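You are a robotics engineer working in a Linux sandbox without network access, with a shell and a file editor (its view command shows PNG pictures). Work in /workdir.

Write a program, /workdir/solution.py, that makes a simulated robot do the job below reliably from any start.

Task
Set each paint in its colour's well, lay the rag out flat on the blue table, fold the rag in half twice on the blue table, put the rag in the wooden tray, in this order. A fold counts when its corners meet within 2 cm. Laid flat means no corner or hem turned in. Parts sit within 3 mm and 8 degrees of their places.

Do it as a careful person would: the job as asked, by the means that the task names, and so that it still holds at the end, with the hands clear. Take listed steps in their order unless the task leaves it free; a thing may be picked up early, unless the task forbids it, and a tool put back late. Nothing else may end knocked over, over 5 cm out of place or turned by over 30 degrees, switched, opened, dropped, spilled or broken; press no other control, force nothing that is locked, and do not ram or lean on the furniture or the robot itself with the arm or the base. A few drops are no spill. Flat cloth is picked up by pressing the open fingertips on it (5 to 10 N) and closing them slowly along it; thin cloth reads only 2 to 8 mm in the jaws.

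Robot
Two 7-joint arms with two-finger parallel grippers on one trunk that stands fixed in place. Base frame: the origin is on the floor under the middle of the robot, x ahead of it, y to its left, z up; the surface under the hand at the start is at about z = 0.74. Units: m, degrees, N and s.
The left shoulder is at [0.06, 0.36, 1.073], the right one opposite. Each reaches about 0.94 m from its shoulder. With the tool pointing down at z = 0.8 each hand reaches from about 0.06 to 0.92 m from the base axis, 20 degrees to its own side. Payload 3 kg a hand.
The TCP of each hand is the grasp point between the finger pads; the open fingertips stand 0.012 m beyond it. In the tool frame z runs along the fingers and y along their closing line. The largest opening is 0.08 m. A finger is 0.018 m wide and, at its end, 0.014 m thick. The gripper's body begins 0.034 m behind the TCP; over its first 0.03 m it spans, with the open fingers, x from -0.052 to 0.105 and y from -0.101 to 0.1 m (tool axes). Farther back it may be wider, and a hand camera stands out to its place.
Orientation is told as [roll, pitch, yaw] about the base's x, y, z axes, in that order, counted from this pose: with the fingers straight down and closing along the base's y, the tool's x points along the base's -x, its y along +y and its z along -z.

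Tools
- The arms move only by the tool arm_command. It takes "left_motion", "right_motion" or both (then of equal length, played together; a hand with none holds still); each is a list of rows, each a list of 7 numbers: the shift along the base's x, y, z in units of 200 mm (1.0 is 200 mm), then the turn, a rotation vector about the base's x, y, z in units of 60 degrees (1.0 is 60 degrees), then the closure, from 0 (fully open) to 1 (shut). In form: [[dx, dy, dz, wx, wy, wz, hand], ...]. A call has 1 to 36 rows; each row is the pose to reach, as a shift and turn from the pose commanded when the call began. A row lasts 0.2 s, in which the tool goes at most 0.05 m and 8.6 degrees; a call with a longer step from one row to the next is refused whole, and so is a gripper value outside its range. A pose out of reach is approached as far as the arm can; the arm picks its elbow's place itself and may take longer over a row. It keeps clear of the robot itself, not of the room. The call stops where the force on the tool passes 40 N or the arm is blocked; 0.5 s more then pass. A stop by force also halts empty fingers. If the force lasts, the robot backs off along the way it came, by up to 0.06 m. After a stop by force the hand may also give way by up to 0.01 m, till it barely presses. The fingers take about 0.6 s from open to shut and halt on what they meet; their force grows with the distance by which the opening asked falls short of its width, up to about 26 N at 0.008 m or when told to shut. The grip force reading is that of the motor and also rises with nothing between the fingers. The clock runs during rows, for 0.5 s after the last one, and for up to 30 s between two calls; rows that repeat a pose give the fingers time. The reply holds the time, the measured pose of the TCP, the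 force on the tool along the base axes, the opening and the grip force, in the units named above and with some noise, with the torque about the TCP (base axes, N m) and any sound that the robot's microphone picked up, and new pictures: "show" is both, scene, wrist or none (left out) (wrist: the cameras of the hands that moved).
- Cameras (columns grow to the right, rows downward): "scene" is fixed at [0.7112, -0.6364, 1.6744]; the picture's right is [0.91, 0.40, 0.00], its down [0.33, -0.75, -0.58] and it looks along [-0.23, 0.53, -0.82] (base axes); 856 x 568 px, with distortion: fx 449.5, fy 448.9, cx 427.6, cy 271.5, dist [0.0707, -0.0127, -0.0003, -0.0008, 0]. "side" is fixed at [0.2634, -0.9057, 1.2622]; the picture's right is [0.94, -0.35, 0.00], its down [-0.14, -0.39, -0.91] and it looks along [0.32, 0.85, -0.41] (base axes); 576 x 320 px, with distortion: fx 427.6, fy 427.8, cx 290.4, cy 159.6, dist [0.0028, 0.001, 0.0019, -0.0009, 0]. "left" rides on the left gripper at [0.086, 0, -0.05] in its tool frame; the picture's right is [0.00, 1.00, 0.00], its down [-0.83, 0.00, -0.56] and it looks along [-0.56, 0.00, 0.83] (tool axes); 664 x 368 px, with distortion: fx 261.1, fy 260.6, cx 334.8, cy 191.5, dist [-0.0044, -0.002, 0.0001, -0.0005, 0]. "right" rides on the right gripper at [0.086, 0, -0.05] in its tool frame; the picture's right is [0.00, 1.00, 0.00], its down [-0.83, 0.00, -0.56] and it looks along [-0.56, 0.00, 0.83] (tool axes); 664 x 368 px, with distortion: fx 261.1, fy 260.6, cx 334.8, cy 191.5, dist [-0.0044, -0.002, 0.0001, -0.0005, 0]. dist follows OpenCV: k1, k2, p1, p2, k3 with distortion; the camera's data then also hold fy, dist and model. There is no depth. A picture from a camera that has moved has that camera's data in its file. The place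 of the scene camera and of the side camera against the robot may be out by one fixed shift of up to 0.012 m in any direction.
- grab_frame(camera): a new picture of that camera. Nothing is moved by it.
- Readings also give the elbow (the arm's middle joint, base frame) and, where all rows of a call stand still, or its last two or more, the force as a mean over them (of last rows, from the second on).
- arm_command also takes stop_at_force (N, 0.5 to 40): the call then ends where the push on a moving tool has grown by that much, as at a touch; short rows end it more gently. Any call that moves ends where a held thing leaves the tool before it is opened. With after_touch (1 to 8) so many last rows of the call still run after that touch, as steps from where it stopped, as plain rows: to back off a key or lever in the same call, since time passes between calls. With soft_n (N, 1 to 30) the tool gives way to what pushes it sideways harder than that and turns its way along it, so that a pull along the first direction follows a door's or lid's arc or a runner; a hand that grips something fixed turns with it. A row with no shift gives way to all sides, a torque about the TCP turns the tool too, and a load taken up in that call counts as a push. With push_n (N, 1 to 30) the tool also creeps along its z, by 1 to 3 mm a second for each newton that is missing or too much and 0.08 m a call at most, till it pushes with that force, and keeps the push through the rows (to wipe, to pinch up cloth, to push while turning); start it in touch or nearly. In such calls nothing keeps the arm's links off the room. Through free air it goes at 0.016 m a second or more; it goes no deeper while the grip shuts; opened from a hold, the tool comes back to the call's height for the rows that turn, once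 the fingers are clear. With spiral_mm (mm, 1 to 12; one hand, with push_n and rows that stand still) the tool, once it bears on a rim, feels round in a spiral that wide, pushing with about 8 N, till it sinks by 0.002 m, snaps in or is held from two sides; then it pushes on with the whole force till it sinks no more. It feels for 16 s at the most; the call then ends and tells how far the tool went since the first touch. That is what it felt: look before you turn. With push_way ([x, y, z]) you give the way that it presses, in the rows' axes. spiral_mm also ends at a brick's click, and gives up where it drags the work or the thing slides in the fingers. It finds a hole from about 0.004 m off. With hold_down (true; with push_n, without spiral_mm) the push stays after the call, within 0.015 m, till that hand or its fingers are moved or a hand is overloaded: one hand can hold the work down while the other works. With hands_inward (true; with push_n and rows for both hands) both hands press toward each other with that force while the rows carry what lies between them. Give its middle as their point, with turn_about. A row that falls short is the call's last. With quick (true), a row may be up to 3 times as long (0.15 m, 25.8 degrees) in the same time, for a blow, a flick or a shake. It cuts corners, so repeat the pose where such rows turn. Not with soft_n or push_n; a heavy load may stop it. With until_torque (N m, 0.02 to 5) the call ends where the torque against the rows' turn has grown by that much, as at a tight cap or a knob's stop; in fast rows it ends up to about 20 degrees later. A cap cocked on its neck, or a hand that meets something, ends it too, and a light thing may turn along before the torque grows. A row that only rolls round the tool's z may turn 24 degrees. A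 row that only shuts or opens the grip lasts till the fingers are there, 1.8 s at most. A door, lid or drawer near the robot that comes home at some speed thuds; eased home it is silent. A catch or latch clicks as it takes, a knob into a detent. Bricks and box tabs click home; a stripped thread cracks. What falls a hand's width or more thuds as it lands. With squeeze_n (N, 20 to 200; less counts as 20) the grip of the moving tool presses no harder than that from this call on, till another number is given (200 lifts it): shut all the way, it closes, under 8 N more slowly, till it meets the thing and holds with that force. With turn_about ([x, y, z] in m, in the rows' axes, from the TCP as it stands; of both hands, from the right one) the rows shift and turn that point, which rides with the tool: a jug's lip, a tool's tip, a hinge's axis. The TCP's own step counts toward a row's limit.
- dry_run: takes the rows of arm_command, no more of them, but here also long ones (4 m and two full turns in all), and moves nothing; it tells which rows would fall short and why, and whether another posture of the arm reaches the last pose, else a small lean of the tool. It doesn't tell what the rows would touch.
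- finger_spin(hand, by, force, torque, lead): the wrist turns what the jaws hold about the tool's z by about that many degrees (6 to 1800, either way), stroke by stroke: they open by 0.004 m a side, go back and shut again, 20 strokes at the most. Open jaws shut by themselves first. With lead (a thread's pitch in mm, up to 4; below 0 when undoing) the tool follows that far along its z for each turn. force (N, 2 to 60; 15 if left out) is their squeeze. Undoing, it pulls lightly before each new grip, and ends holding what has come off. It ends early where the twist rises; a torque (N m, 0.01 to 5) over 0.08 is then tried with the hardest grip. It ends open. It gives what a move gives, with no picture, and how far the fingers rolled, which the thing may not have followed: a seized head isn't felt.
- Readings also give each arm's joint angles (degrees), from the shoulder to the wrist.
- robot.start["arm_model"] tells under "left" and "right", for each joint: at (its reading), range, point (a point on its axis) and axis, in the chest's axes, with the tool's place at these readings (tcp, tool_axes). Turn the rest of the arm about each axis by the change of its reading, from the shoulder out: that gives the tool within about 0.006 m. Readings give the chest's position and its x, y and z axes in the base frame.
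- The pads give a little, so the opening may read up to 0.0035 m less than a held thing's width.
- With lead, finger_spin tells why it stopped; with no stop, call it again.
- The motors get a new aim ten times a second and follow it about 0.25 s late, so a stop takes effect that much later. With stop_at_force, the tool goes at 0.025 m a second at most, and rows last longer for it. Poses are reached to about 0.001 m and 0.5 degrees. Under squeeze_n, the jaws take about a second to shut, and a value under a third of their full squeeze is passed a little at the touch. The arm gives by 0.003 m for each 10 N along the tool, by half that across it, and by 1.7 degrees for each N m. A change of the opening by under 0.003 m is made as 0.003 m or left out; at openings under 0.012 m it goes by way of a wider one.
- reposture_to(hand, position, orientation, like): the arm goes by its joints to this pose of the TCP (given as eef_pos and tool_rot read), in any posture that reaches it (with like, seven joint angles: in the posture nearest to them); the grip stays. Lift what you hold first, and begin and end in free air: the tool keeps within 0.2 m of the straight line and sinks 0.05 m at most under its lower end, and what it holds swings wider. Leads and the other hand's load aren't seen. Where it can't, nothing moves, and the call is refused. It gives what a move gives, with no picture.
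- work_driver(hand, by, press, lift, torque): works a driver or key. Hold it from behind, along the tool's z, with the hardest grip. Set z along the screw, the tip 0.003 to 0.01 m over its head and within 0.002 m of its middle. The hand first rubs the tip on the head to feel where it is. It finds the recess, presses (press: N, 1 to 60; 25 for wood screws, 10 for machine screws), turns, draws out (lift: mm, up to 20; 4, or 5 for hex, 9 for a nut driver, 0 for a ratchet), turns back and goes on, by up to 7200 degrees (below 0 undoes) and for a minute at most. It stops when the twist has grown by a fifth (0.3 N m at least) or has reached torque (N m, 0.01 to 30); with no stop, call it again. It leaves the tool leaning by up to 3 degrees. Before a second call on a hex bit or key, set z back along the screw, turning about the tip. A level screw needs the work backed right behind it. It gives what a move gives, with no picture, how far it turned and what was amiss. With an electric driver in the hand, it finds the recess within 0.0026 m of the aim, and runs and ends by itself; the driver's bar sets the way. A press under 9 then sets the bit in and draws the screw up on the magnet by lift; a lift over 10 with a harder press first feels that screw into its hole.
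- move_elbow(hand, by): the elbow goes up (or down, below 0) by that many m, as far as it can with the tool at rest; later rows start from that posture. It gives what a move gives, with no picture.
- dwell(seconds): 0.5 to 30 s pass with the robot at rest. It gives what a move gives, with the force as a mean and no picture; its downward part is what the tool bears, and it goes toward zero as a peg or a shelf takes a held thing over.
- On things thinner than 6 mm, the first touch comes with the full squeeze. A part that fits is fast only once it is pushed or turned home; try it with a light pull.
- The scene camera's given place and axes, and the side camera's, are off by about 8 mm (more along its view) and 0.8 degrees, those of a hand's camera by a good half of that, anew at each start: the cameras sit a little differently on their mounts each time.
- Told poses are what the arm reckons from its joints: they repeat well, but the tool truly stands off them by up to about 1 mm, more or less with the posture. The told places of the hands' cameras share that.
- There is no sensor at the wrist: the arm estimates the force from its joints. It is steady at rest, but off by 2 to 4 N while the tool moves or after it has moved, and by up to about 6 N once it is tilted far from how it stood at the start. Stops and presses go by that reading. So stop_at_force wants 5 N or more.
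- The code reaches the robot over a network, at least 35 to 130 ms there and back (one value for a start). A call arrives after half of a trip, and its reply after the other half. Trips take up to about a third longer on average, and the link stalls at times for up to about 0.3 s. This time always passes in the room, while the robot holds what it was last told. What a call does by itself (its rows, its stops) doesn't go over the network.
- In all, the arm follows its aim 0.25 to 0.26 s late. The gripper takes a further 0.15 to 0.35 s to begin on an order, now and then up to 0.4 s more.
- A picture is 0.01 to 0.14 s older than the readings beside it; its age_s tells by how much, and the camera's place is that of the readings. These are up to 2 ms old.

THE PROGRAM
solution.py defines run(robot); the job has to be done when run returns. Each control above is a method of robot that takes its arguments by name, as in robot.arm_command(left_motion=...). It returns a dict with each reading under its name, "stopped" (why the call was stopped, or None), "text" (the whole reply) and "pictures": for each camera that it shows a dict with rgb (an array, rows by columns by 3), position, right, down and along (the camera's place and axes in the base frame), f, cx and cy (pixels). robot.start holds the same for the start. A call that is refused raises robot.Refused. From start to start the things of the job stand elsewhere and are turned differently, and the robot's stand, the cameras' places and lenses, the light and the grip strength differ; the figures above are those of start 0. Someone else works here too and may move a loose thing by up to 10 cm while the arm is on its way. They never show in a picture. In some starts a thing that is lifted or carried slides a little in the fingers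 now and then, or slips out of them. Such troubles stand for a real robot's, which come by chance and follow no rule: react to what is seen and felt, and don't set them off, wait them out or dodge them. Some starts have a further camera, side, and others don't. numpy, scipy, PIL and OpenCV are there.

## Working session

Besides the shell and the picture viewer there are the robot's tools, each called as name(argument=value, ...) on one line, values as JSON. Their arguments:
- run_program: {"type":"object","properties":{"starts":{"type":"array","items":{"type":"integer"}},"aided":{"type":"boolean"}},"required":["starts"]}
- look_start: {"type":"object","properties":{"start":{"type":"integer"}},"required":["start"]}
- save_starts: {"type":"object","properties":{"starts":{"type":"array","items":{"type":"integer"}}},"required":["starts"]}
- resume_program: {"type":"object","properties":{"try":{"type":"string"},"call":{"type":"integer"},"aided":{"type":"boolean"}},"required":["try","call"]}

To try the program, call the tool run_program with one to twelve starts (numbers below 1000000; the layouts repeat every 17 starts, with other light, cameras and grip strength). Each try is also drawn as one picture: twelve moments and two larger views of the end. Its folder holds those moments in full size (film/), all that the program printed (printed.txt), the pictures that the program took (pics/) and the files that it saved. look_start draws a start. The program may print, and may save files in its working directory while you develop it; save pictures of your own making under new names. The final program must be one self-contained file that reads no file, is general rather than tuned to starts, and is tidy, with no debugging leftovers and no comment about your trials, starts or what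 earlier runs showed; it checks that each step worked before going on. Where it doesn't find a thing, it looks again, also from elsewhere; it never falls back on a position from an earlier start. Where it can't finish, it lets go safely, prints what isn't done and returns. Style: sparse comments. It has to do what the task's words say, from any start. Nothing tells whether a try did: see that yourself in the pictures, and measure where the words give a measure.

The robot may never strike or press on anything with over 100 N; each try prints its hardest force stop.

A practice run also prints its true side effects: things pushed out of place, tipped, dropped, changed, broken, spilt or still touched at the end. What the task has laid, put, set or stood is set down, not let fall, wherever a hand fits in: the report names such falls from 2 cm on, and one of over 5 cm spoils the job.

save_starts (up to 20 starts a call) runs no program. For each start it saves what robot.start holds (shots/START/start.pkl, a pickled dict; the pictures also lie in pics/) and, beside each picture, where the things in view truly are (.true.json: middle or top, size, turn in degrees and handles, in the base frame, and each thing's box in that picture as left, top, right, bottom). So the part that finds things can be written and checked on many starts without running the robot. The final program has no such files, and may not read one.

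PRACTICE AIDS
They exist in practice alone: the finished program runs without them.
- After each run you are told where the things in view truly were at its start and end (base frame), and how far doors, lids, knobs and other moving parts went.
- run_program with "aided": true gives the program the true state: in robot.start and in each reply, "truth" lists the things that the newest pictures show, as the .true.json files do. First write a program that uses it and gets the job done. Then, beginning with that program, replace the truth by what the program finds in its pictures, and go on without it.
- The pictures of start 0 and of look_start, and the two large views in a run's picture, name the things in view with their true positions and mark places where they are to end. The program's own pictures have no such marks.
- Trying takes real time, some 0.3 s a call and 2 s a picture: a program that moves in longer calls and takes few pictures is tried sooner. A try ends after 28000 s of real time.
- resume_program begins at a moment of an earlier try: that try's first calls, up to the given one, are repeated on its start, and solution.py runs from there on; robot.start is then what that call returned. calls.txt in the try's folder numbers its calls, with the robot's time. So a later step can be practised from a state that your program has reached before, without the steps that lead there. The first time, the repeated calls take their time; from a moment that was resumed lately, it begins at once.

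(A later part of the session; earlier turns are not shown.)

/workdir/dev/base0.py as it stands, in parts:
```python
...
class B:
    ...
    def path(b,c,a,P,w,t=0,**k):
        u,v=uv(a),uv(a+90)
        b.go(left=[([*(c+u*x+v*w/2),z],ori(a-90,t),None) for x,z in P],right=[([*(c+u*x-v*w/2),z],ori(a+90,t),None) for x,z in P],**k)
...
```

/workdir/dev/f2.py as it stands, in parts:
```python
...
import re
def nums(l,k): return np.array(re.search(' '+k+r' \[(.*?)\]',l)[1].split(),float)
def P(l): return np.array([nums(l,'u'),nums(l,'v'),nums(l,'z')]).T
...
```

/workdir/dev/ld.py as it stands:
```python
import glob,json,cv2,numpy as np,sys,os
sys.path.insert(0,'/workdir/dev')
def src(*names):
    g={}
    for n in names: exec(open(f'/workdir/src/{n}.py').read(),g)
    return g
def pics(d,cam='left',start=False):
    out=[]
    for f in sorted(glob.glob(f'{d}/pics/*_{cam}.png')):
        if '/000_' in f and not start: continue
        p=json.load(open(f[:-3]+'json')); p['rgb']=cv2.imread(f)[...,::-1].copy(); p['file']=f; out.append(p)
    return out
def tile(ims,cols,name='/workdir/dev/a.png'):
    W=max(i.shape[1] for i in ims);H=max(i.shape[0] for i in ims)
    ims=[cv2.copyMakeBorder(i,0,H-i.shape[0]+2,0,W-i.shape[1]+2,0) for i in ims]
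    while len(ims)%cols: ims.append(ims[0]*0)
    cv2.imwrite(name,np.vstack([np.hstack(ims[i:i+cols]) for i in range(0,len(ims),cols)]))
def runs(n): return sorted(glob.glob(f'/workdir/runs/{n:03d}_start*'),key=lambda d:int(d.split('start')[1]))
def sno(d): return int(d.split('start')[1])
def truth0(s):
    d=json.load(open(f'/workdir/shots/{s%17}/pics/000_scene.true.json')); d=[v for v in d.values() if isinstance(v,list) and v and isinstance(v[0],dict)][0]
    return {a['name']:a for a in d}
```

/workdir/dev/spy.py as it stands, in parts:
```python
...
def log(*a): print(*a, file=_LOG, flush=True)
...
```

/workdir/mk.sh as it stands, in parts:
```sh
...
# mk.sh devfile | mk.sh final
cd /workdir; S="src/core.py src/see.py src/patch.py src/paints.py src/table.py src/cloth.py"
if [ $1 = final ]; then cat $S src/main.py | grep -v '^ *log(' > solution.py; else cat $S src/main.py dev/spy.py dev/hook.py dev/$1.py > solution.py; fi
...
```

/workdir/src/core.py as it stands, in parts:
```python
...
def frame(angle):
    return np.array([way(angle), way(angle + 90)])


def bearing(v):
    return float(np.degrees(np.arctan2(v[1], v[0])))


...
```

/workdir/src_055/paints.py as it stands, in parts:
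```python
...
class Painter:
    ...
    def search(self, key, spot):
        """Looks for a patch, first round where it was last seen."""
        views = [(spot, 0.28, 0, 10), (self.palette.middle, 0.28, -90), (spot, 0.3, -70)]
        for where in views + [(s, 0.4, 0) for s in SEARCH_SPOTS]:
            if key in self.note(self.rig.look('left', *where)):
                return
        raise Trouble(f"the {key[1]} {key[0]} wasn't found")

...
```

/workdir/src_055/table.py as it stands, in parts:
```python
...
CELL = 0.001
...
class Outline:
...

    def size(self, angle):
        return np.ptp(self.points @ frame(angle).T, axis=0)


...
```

```bash
cd /workdir && for s in 6 23 40 57 74 91; do grep -h '^N' runs/060_start$s/log.txt | awk '{printf "%s ", $7} END {print "  <- ang", $2, "pitch", $3}'; done; grep -h '^N' runs/060_start6/log.txt | cut -c1-260
```

```text
20 20 20 0 0 0 0 0 0 0 0 0 0 0   <- ang 0 pitch 0
20 20 12 0 0 0 42 0 0 0 0 0 0 0   <- ang 25 pitch 0
20 20 0 0 0 0 0 0 0 0 0 0 0 0   <- ang 45 pitch 0
20 20 12 0 0 0 12 0 0 0 0 0 0 0   <- ang -25 pitch 0
17 17 0 0 0 12 42 0 0 0 0 0 0 0   <- ang 0 pitch -20
17 17 12 17 0 0 0 0 0 0 0 0 0 0   <- ang 0 pitch 20
N 0 0 0.245 -0.05 low 20 right hand would fall short: row 2, 3, 4, 5, 6 (row 2: the arm would meet the robot's body; short by 0.009 m and 0.0 degrees; no clear posture reaches the last pose from here; it does with the tool turned by [-9.0, 11.0, -6.0] deg
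N 0 0 0.245 -0.15 low 20 right hand would fall short: row 2, 3, 4, 5, 6 (row 2: the arm would meet the robot's body; short by 0.009 m and 0.0 degrees; no clear posture reaches the last pose from here; it does with the tool turned by [-9.0, 11.0, -6.0] deg
N 0 0 0.245 -0.22 low 20 right hand would fall short: row 1, 2, 3, 4, 5, 6 (row 1: the arm would meet the robot's body; short by 0.006 m and 0.0 degrees; no clear posture reaches the last pose from here; it does with the tool turned by [-9.0, 11.0, -6.0] 
N 0 0 0.245 -0.28 low 0 right hand would fall short: row 1, 2, 4, 5, 6 (row 1: the arm would meet the robot's body; short by 0.008 m and 1.0 degrees; no clear posture reaches the last pose from here; it does with the tool turned by [-14.0, 0.0, -6.0] deg
N 0 0 0.245 -0.34 low 0 right hand would fall short: row 1, 2, 3, 4, 5, 6 (row 1: the arm would meet the robot's body; short by 0.079 m and 7.0 degrees; no clear posture reaches the last pose from here)
N 0 0 0.245 -0.42 low 0 right hand would fall short: row 1, 2, 3, 4, 5, 6 (row 1: the arm would meet the robot's body; short by 0.091 m and 8.0 degrees; no clear posture reaches the last pose from here; it does with the tool turned by [10.0, 11.0, 4.0] d
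N 0 0 0.245 -0.5 low 0 right hand would fall short: row 6 (row 6: the arm would meet the robot's body; short by 0.012 m and 4.0 degrees; another posture of the arm reaches the last pose)
N 0 0 0.195 -0.05 low 0 right hand would fall short: row 2, 3, 4, 5, 6 (row 2: the arm would meet the robot's body; short by 0.018 m and 0.0 degrees; no clear posture reaches the last pose from here; it does with the tool turned by [0.0, 15.0, 0.0] degre
N 0 0 0.195 -0.15 low 0 right hand would fall short: row 2, 3, 4, 5, 6 (row 2: the arm would meet the robot's body; short by 0.019 m and 0.0 degrees; no clear posture reaches the last pose from here; it does with the tool turned by [0.0, 15.0, 0.0] degre
N 0 0 0.195 -0.22 low 0 right hand would fall short: row 1, 2, 3, 4, 5, 6 (row 1: the arm would meet the robot's body; short by 0.029 m and 2.0 degrees; no clear posture reaches the last pose from here; it does with the tool turned by [0.0, 15.0, 0.0] de
N 0 0 0.195 -0.28 low 0 right hand would fall short: row 1, 2, 3, 4, 5, 6 (row 1: the arm would meet the robot's body; short by 0.06 m and 5.0 degrees; no clear posture reaches the last pose from here)
N 0 0 0.195 -0.34 low 0 right hand would fall short: row 1, 2, 3, 4, 5, 6 (row 1: the arm would meet the robot's body; short by 0.114 m and 9.0 degrees; no clear posture reaches the last pose from here)
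N 0 0 0.195 -0.42 low 0 right hand would fall short: row 1, 2, 3, 4, 5, 6 (row 1: the arm would meet the robot's body; short by 0.156 m and 13.0 degrees; no clear posture reaches the last pose from here)
N 0 0 0.195 -0.5 low 0 right hand would fall short: row 1, 2, 3, 4, 5, 6 (row 1: the arm would meet the robot's body; short by 0.08 m and 7.0 degrees; no clear posture reaches the last pose from here; it does with the tool turned by [0.0, 15.0, 0.0] deg
```

```bash
cd /workdir/dev && cat > cv1.py <<'EOF'
from ld import *
import re
ims=[]
for s in [int(a) for a in sys.argv[2:]]:
    d=f'/workdir/runs/{int(sys.argv[1]):03d}_start{s}'; L=open(d+'/log.txt').read().split('\n')
    seq=[l.split()[2] for l in L if re.match(r'#\d+ pic',l)]
    P=pics(d,'right'); print(len(P),seq.count('right'),[os.path.basename(p['file']) for p in P][-14:])
    idx=[sum(1 for l in L[:i] if re.match(r'#\d+ pic right',l))-1 for i,l in enumerate(L) if l.startswith('N far')]
    for i in idx: ims.append(P[i]['rgb'][...,::-1])
tile(ims,2)
EOF
python cv1.py 59 212 207 211
```

```text
17 17 ['142_right.png', '224_right.png', '233_right.png', '236_right.png', '242_right.png', '276_right.png', '279_right.png', '284_right.png', '308_right.png', '318_right.png', '321_right.png', '332_right.png', '334_right.png', '343_right.png']
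18 18 ['142_right.png', '231_right.png', '240_right.png', '243_right.png', '249_right.png', '283_right.png', '286_right.png', '291_right.png', '315_right.png', '325_right.png', '328_right.png', '339_right.png', '341_right.png', '350_right.png']
17 17 ['138_right.png', '217_right.png', '226_right.png', '229_right.png', '235_right.png', '269_right.png', '272_right.png', '277_right.png', '301_right.png', '312_right.png', '314_right.png', '325_right.png', '327_right.png', '336_right.png']
```

View /workdir/dev/a.png

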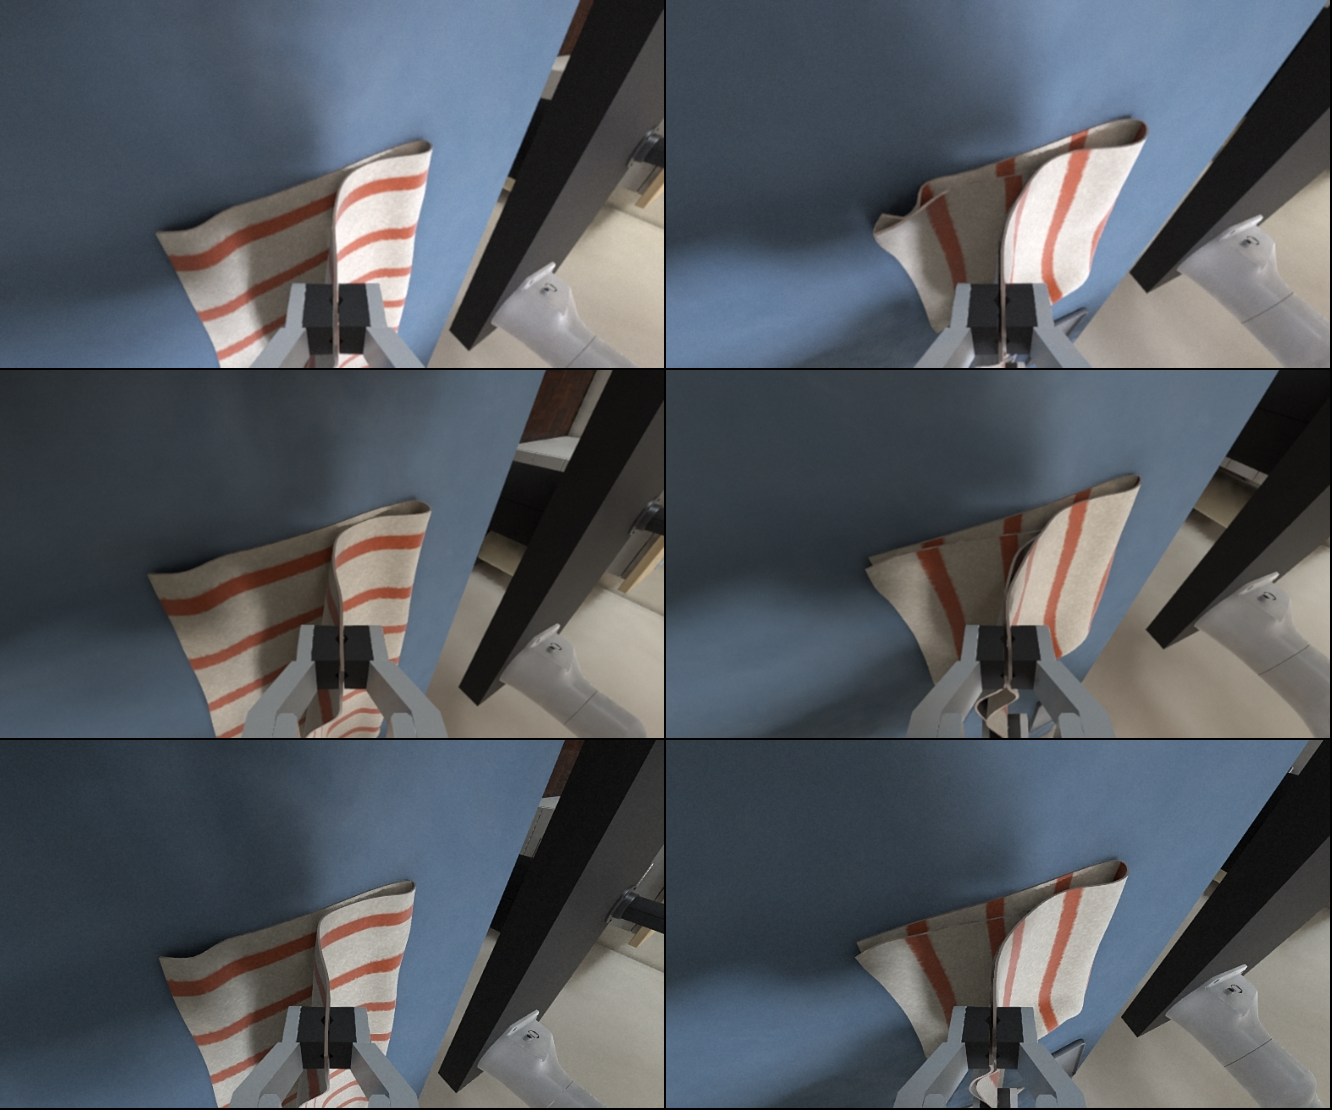

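```bash
cd /workdir/dev && cat > fl.py <<'EOF'
from ld import *
import re
def nums(l,k): return np.array(re.search(' '+k+r' \[(.*?)\]',l)[1].split(),float)
def P(l): return np.array([nums(l,'u'),nums(l,'v'),nums(l,'z')]).T
f=lambda a:','.join('%d'%x for x in a)
ims=[]
for r in sys.argv[1:]:
  for d in runs(int(r)):
    L=open(d+'/log.txt').read().split('\n')
    a=[l for l in L if l.startswith('UV draw_on_table2')]; b=[l for l in L if l.startswith('UV lay_flat3')]
    if not a or not b: continue
    A,B=P(a[0]),P(b[0])
    print(r,'%3d'%sno(d),'z',f(A[:,2]),'top',a[0].split('top ')[1].split()[0],'->',f(B[:,2]),'top',b[0].split('top ')[1].split()[0],'sides',f(np.linalg.norm(B[:,:2]-np.roll(B[:,:2],-1,0),axis=1)),'open',b[0].split('open ')[1],'left' if any('left the tool' in l for l in L[L.index(next(l for l in L if l.startswith('N table'))):L.index(a[0])]) else '',end=' | ' if len(ims)%2==0 else '\n')
    im=cv2.imread(d+'/t_lay_flat3.png')[30:110]; im=np.hstack([im[:,30:130],im[:,300:400]]); cv2.putText(im,str(sno(d)),(70,70),0,.5,(0,0,0),2); ims.append(im)
tile(ims,6)
EOF
python fl.py 57 58 59
```

```text
57   2 z 1,4,1,1 top 21 -> 1,4,1,1 top 6 sides 320,316,319,319 open 1.0  | 57   3 z 1,4,3,2 top 17 -> 1,4,1,1 top 6 sides 320,319,322,320 open 1.0 
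57   4 z 1,5,1,1 top 17 -> 1,4,1,1 top 7 sides 320,318,321,319 open 1.0  | 57   6 z 1,4,1,1 top 15 -> 1,4,1,1 top 6 sides 319,315,313,318 open 1.0 
57   7 z 1,5,3,1 top 16 -> 1,4,1,1 top 7 sides 318,317,318,318 open 1.0  | 57   9 z 1,5,3,19 top 19 -> 1,4,1,6 top 7 sides 320,318,320,317 open 1.0 
57  10 z 6,5,1,1 top 17 -> 4,4,1,1 top 7 sides 320,318,320,318 open 1.0  | 57  12 z 1,5,1,1 top 16 -> 1,4,1,1 top 6 sides 320,318,321,318 open 1.0 
57  14 z 1,5,3,1 top 13 -> 1,4,1,1 top 7 sides 319,317,319,317 open 1.0  | 57  16 z 1,4,2,1 top 18 -> 1,3,1,1 top 6 sides 321,317,319,321 open 1.0 
57  23 z 1,5,3,3 top 17 -> 1,4,1,1 top 7 sides 320,317,319,319 open 1.0  | 57  40 z 1,5,3,2 top 14 -> 1,4,1,1 top 7 sides 319,318,319,317 open 1.0 
58   1 z 1,5,3,2 top 17 -> 1,4,1,1 top 7 sides 319,317,319,318 open 1.0  | 58   3 z 1,5,3,1 top 13 -> 1,4,1,1 top 6 sides 321,319,320,320 open 1.0 
58   6 z 1,5,3,14 top 14 -> 1,4,1,9 top 9 sides 320,319,316,317 open 1.0  | 58   8 z 1,5,2,1 top 12 -> 1,4,1,1 top 7 sides 319,317,316,317 open 1.0 
58  11 z 1,5,3,7 top 13 -> 1,4,1,1 top 7 sides 319,317,316,319 open 1.0  | 58  15 z 1,5,3,4 top 16 -> 1,4,1,1 top 7 sides 320,317,319,316 open 1.0 
58  16 z 1,4,5,2 top 17 -> 1,4,1,1 top 6 sides 320,314,319,319 open 1.0  | 58  23 z 1,5,3,2 top 17 -> 1,4,1,1 top 7 sides 320,318,320,319 open 1.0 
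58  40 z 1,5,3,1 top 15 -> 1,4,1,1 top 7 sides 320,318,318,317 open 1.0  | 58  57 z 1,5,3,3 top 17 -> 1,4,1,1 top 7 sides 320,318,320,316 open 1.0 
58  74 z 1,5,1,19 top 24 -> 1,4,1,2 top 7 sides 320,318,315,319 open 1.0 left | 58  91 z 1,5,3,2 top 14 -> 1,4,1,1 top 7 sides 319,318,319,317 open 1.0 
59 204 z 1,5,3,1 top 16 -> 1,4,1,1 top 7 sides 318,316,319,315 open 0.99  | 59 205 z 1,5,2,1 top 12 -> 1,4,1,1 top 7 sides 319,318,314,317 open 1.0 
59 206 z 1,5,3,1 top 14 -> 1,4,1,1 top 6 sides 320,320,319,319 open 1.0  | 59 207 z 1,5,3,1 top 13 -> 1,4,1,1 top 6 sides 320,319,321,320 open 1.0 
59 208 z 1,5,2,2 top 12 -> 1,4,1,1 top 6 sides 320,318,320,319 open 1.0  | 59 209 z 1,4,2,1 top 12 -> 1,4,1,1 top 6 sides 320,319,321,320 open 1.0 
59 210 z 1,5,3,3 top 18 -> 1,4,1,1 top 7 sides 320,317,318,318 open 1.0  | 59 211 z 1,5,3,2 top 16 -> 1,4,1,1 top 7 sides 319,316,318,317 open 1.0 
59 212 z 1,5,1,15 top 21 -> 1,5,1,11 top 11 sides 319,317,307,315 open 1.0 left | 59 227 z 1,5,4,3 top 16 -> 1,4,1,1 top 7 sides 319,317,318,317 open 1.0 
59 244 z 1,5,2,1 top 17 -> 1,4,1,1 top 7 sides 318,316,317,318 open 1.0  | 59 261 z 1,5,3,3 top 16 -> 1,4,1,1 top 6 sides 321,318,319,319 open 1.0 
```

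View /workdir/dev/a.png

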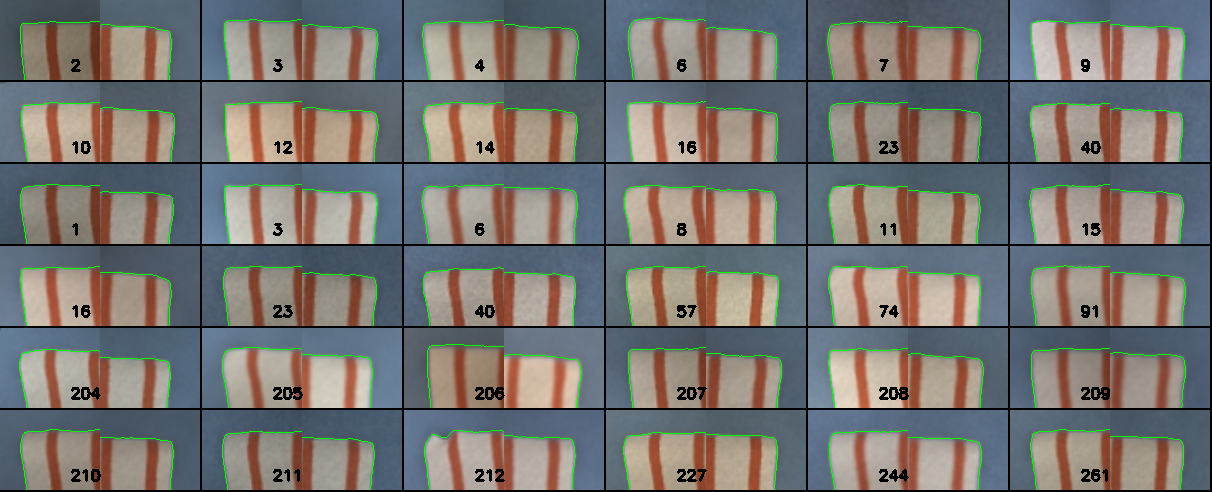

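```bash
cd /workdir/dev && cat > pi.py <<'EOF'
from ld import *
import re
def nums(l,k): return np.array(re.search(' '+k+r' \[(.*?)\]',l)[1].split(),float)
def P(l): return np.array([nums(l,'u'),nums(l,'v'),nums(l,'z')]).T
R=[]
for r in sys.argv[1:]:
  for d in runs(int(r)):
    L=open(d+'/log.txt').read().split('\n')
    a=[l for l in L if l.startswith('UV draw_on_table2')]
    if not a: continue
    e=float(next(l for l in L if l.startswith('N table')).split()[2])
    i=next(i for i,l in enumerate(L) if re.search(r' 2 push_n=7',l)); pre=P([l for l in L[:i] if l.startswith('UV')][-1]); o=[]
    j=next(j for j in range(i,len(L)) if 'squeeze_n=26' in L[j])
    for k,c in ((1,3),(2,2)):
        m=re.findall(r'\[(.*?)\]',L[i+k]); p=np.array(m[0].split(','),float)*1000; yaw=float(m[1].split(',')[2])+(90 if k==1 else -90); a_=np.radians(yaw)
        dd=p[:2]-pre[c,:2]-[e,0]; o+= [dd@[np.cos(a_),np.sin(a_)],dd@[-np.sin(a_),np.cos(a_)],P(a[0])[c,2],float(re.search(r'gap=(\S+)',L[j+k])[1])*1000]
    R.append([sno(d),yaw]+o)
R=np.array(R); np.set_printoptions(precision=1,suppress=True,linewidth=200); print(R[np.argsort(R[:,2])])
EOF
python pi.py 57 58 59
```

```text
[[ 40.    3.  -19.4 -11.7   1.    3.1 -18.3  13.    3.    3.1]
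 [227.    3.2 -19.3 -13.1   3.    2.6 -16.8  10.7   4.    2.6]
 [210.    3.  -19.2 -12.2   3.    4.6 -17.5  12.7   3.    3.8]
 [ 74.    3.1 -19.  -11.2  19.    3.5 -17.2  11.8   1.    2.9]
 [  6.    3.  -19.  -12.8  14.    4.2 -18.3  11.6   3.    4.5]
 [204.    2.6 -18.9 -13.9   1.    3.  -17.9  12.2   3.    2.6]
 [205.    3.1 -18.9 -10.7   1.    2.7 -17.6  13.3   2.    5.4]
 [ 40.    2.6 -18.9 -12.9   2.    2.6 -18.3  12.4   3.    2.6]
 [  6.    2.9 -18.8 -12.3   1.   11.5 -19.4  11.2   1.    4.5]
 [ 14.   -1.3 -18.8 -11.7   1.    2.6 -18.   13.3   3.    2.6]
 [ 10.   -1.8 -18.7 -12.1   1.    2.6 -17.3  12.8   1.    2.9]
 [ 23.    3.3 -18.5 -13.3   3.    2.9 -17.3  12.2   3.    2.5]
 [  9.   -0.3 -18.5 -13.3  19.    2.2 -16.9  12.5   3.    2.6]
 [211.    3.6 -18.4 -13.1   2.    2.7 -18.   10.5   3.    2.4]
 [244.    3.5 -18.2 -12.1   1.    2.7 -17.5  11.    2.    2.7]
 [ 91.    2.8 -18.2 -13.    2.    2.6 -18.4  11.4   3.    4.1]
 [  4.  -18.5 -18.2  -9.5   1.    2.6 -16.2  16.4   1.    2.6]
 [261.    3.1 -18.2 -11.8   3.    2.6 -18.   13.6   3.    2.4]
 [ 12.  -15.3 -18.1 -10.6   1.    2.5 -18.   14.5   1.    2.5]
 [207.  -11.7 -18.1 -11.    1.    5.9 -17.4  15.1   3.    3.3]
 [208.  -19.  -17.9 -10.3   2.    2.5 -17.1  14.7   2.    2.5]
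 [  7.    3.3 -17.9 -13.2   1.    2.7 -17.7  10.7   3.    2.6]
 [  8.    4.  -17.9 -12.2   1.    2.7 -18.1  12.8   2.    2.5]
 [  3.  -12.4 -17.5 -10.1   2.    2.3 -15.8  13.8   3.    2.6]
 [212.    3.7 -17.5 -12.6  15.    2.8 -18.3  10.9   1.    5.6]
 [ 15.   -0.2 -17.5 -10.7   4.    2.7 -17.1  12.6   3.    2.4]
 [ 23.    2.7 -17.4 -12.8   2.    2.6 -17.6  12.4   3.    2.5]
 [  3.  -12.6 -17.2 -11.2   1.    2.6 -16.9  15.2   3.    2.6]
 [ 16.    9.1 -17.  -13.1   1.    2.  -16.1  12.8   2.    2.6]
 [ 11.    3.  -17.  -13.4   7.    2.6 -16.3  10.4   3.    2.5]
 [ 16.    8.8 -16.9 -13.9   2.    2.6 -18.9  12.4   5.    2.3]
 [ 57.    3.  -16.7 -13.9   3.    2.5 -16.9  11.1   3.    2.5]
 [  2.    4.  -15.9 -12.5   1.    2.4 -18.2  12.5   1.    2.4]
 [  1.    3.4 -15.5 -12.8   2.    2.5 -16.7  11.7   3.    2.5]
 [206.    5.5 -15.2 -13.1   1.    2.4 -18.2  12.2   3.    2.4]
 [209.  -12.6 -15.1  -8.9   1.    2.5 -17.9  14.7   2.    2.5]]
```

```bash
cd /workdir && python - <<'EOF'
p='src/table.py'; s=open(p).read()
old='''    def size(self, angle):
        return np.ptp(self.points @ frame(angle).T, axis=0)
'''
new=old+'''
    def dent(self, span=12):
        """The depth and place of the border's sharpest dent, and the border's bearing there."""
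        before, after = np.roll(self.points, span, 0), np.roll(self.points, -span, 0)
        normals = (after - before) @ frame(90) / np.linalg.norm(after - before, axis=1, keepdims=True).clip(CELL)
        depths = ((self.points - before) * normals).sum(1) * np.sign(((self.middle - before) * normals).sum(1))
        i = depths.argmax()
        return depths[i], self.points[i], bearing(after[i] - before[i])
'''
assert old in s; open(p,'w').write(s.replace(old,new))
EOF
cd dev; cat > dn.py <<'EOF'
from ld import *
g=src('core','see','table'); o=[]
for r in sys.argv[1:]:
  for d in runs(int(r)):
    t=[]
    for n in ('lay_flat1','lay_flat3'):
        im=cv2.imread(d+f'/t_{n}.png')
        if im is None: continue
        m=(im==[0,255,0]).all(-1).astype(np.uint8); b=max(cv2.findContours(m,cv2.RETR_EXTERNAL,cv2.CHAIN_APPROX_NONE)[0],key=len)[:,0,::-1]*-0.001
        de=g['Outline'](b).dent(); t.append('%.1f'%(de[0]*1000))
    o.append(f'{sno(d)}:'+'/'.join(t))
print(' '.join(o))
EOF
python dn.py 57 58 59; grep -n "SEE lay_flat3" -B3 ../runs/059_start212/log.txt | cut -c1-100; grep -n "grab_frame" ../runs/059_start212/calls.txt | sed -n 28,45p | cut -c1-100
```

```text
2:1.5/1.5 3:1.5/2.0 4:1.5/1.0 6:1.5/1.5 7:1.5/1.5 9:2.5/1.5 10:1.5/1.5 12:1.5/1.5 14:1.5/1.5 16:1.5/1.5 23:2.0/2.0 40:1.5/1.5 1:1.5/2.0 3:1.5/2.0 6:1.5/1.5 8:1.5/1.5 11:2.0/1.5 15:1.5/1.5 16:2.0/1.5 23:1.5/1.5 40:1.5/1.5 57:1.5/2.0 74:1.5/1.5 91:1.5/1.5 204:1.5/1.5 205:1.5/1.0 206:1.5/1.5 207:1.5/1.5 208:1.5/1.5 209:2.0/1.5 210:1.5/1.5 211:1.5/2.0 212:2.5/4.9 227:1.5/1.5 244:1.5/1.0 261:1.5/1.5
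401-#171 t=287.8 (3s) 14 
402-    l [0.6169, 0.0325, 1.1148] [-4.3, 28.0, -2.2] F=[-0.7, 2.2, 1.8] gap=0.08 gf=0.1 q=[21, 38, 
403-#172 pic left
404:SEE lay_flat3 u [ 57  51 368 372] v [ 171 -148 -152  161] size [328 325] angle -1.0 area 0.971
96:96 138.1 s grab_frame
99:99 143.7 s grab_frame
101:101 146.6 s grab_frame
104:104 152.6 s grab_frame
106:106 154.8 s grab_frame
109:109 160.5 s grab_frame
117:117 175.2 s grab_frame
120:120 181.0 s grab_frame
136:136 224.3 s grab_frame
148:148 244.9 s grab_frame
160:160 267.0 s grab_frame
172:172 287.9 s grab_frame
184:184 310.4 s grab_frame
186:186 312.2 s grab_frame
189:189 318.2 s grab_frame
196:196 332.2 s grab_frame
197:197 332.3 s grab_frame
199:199 334.4 s grab_frame
```

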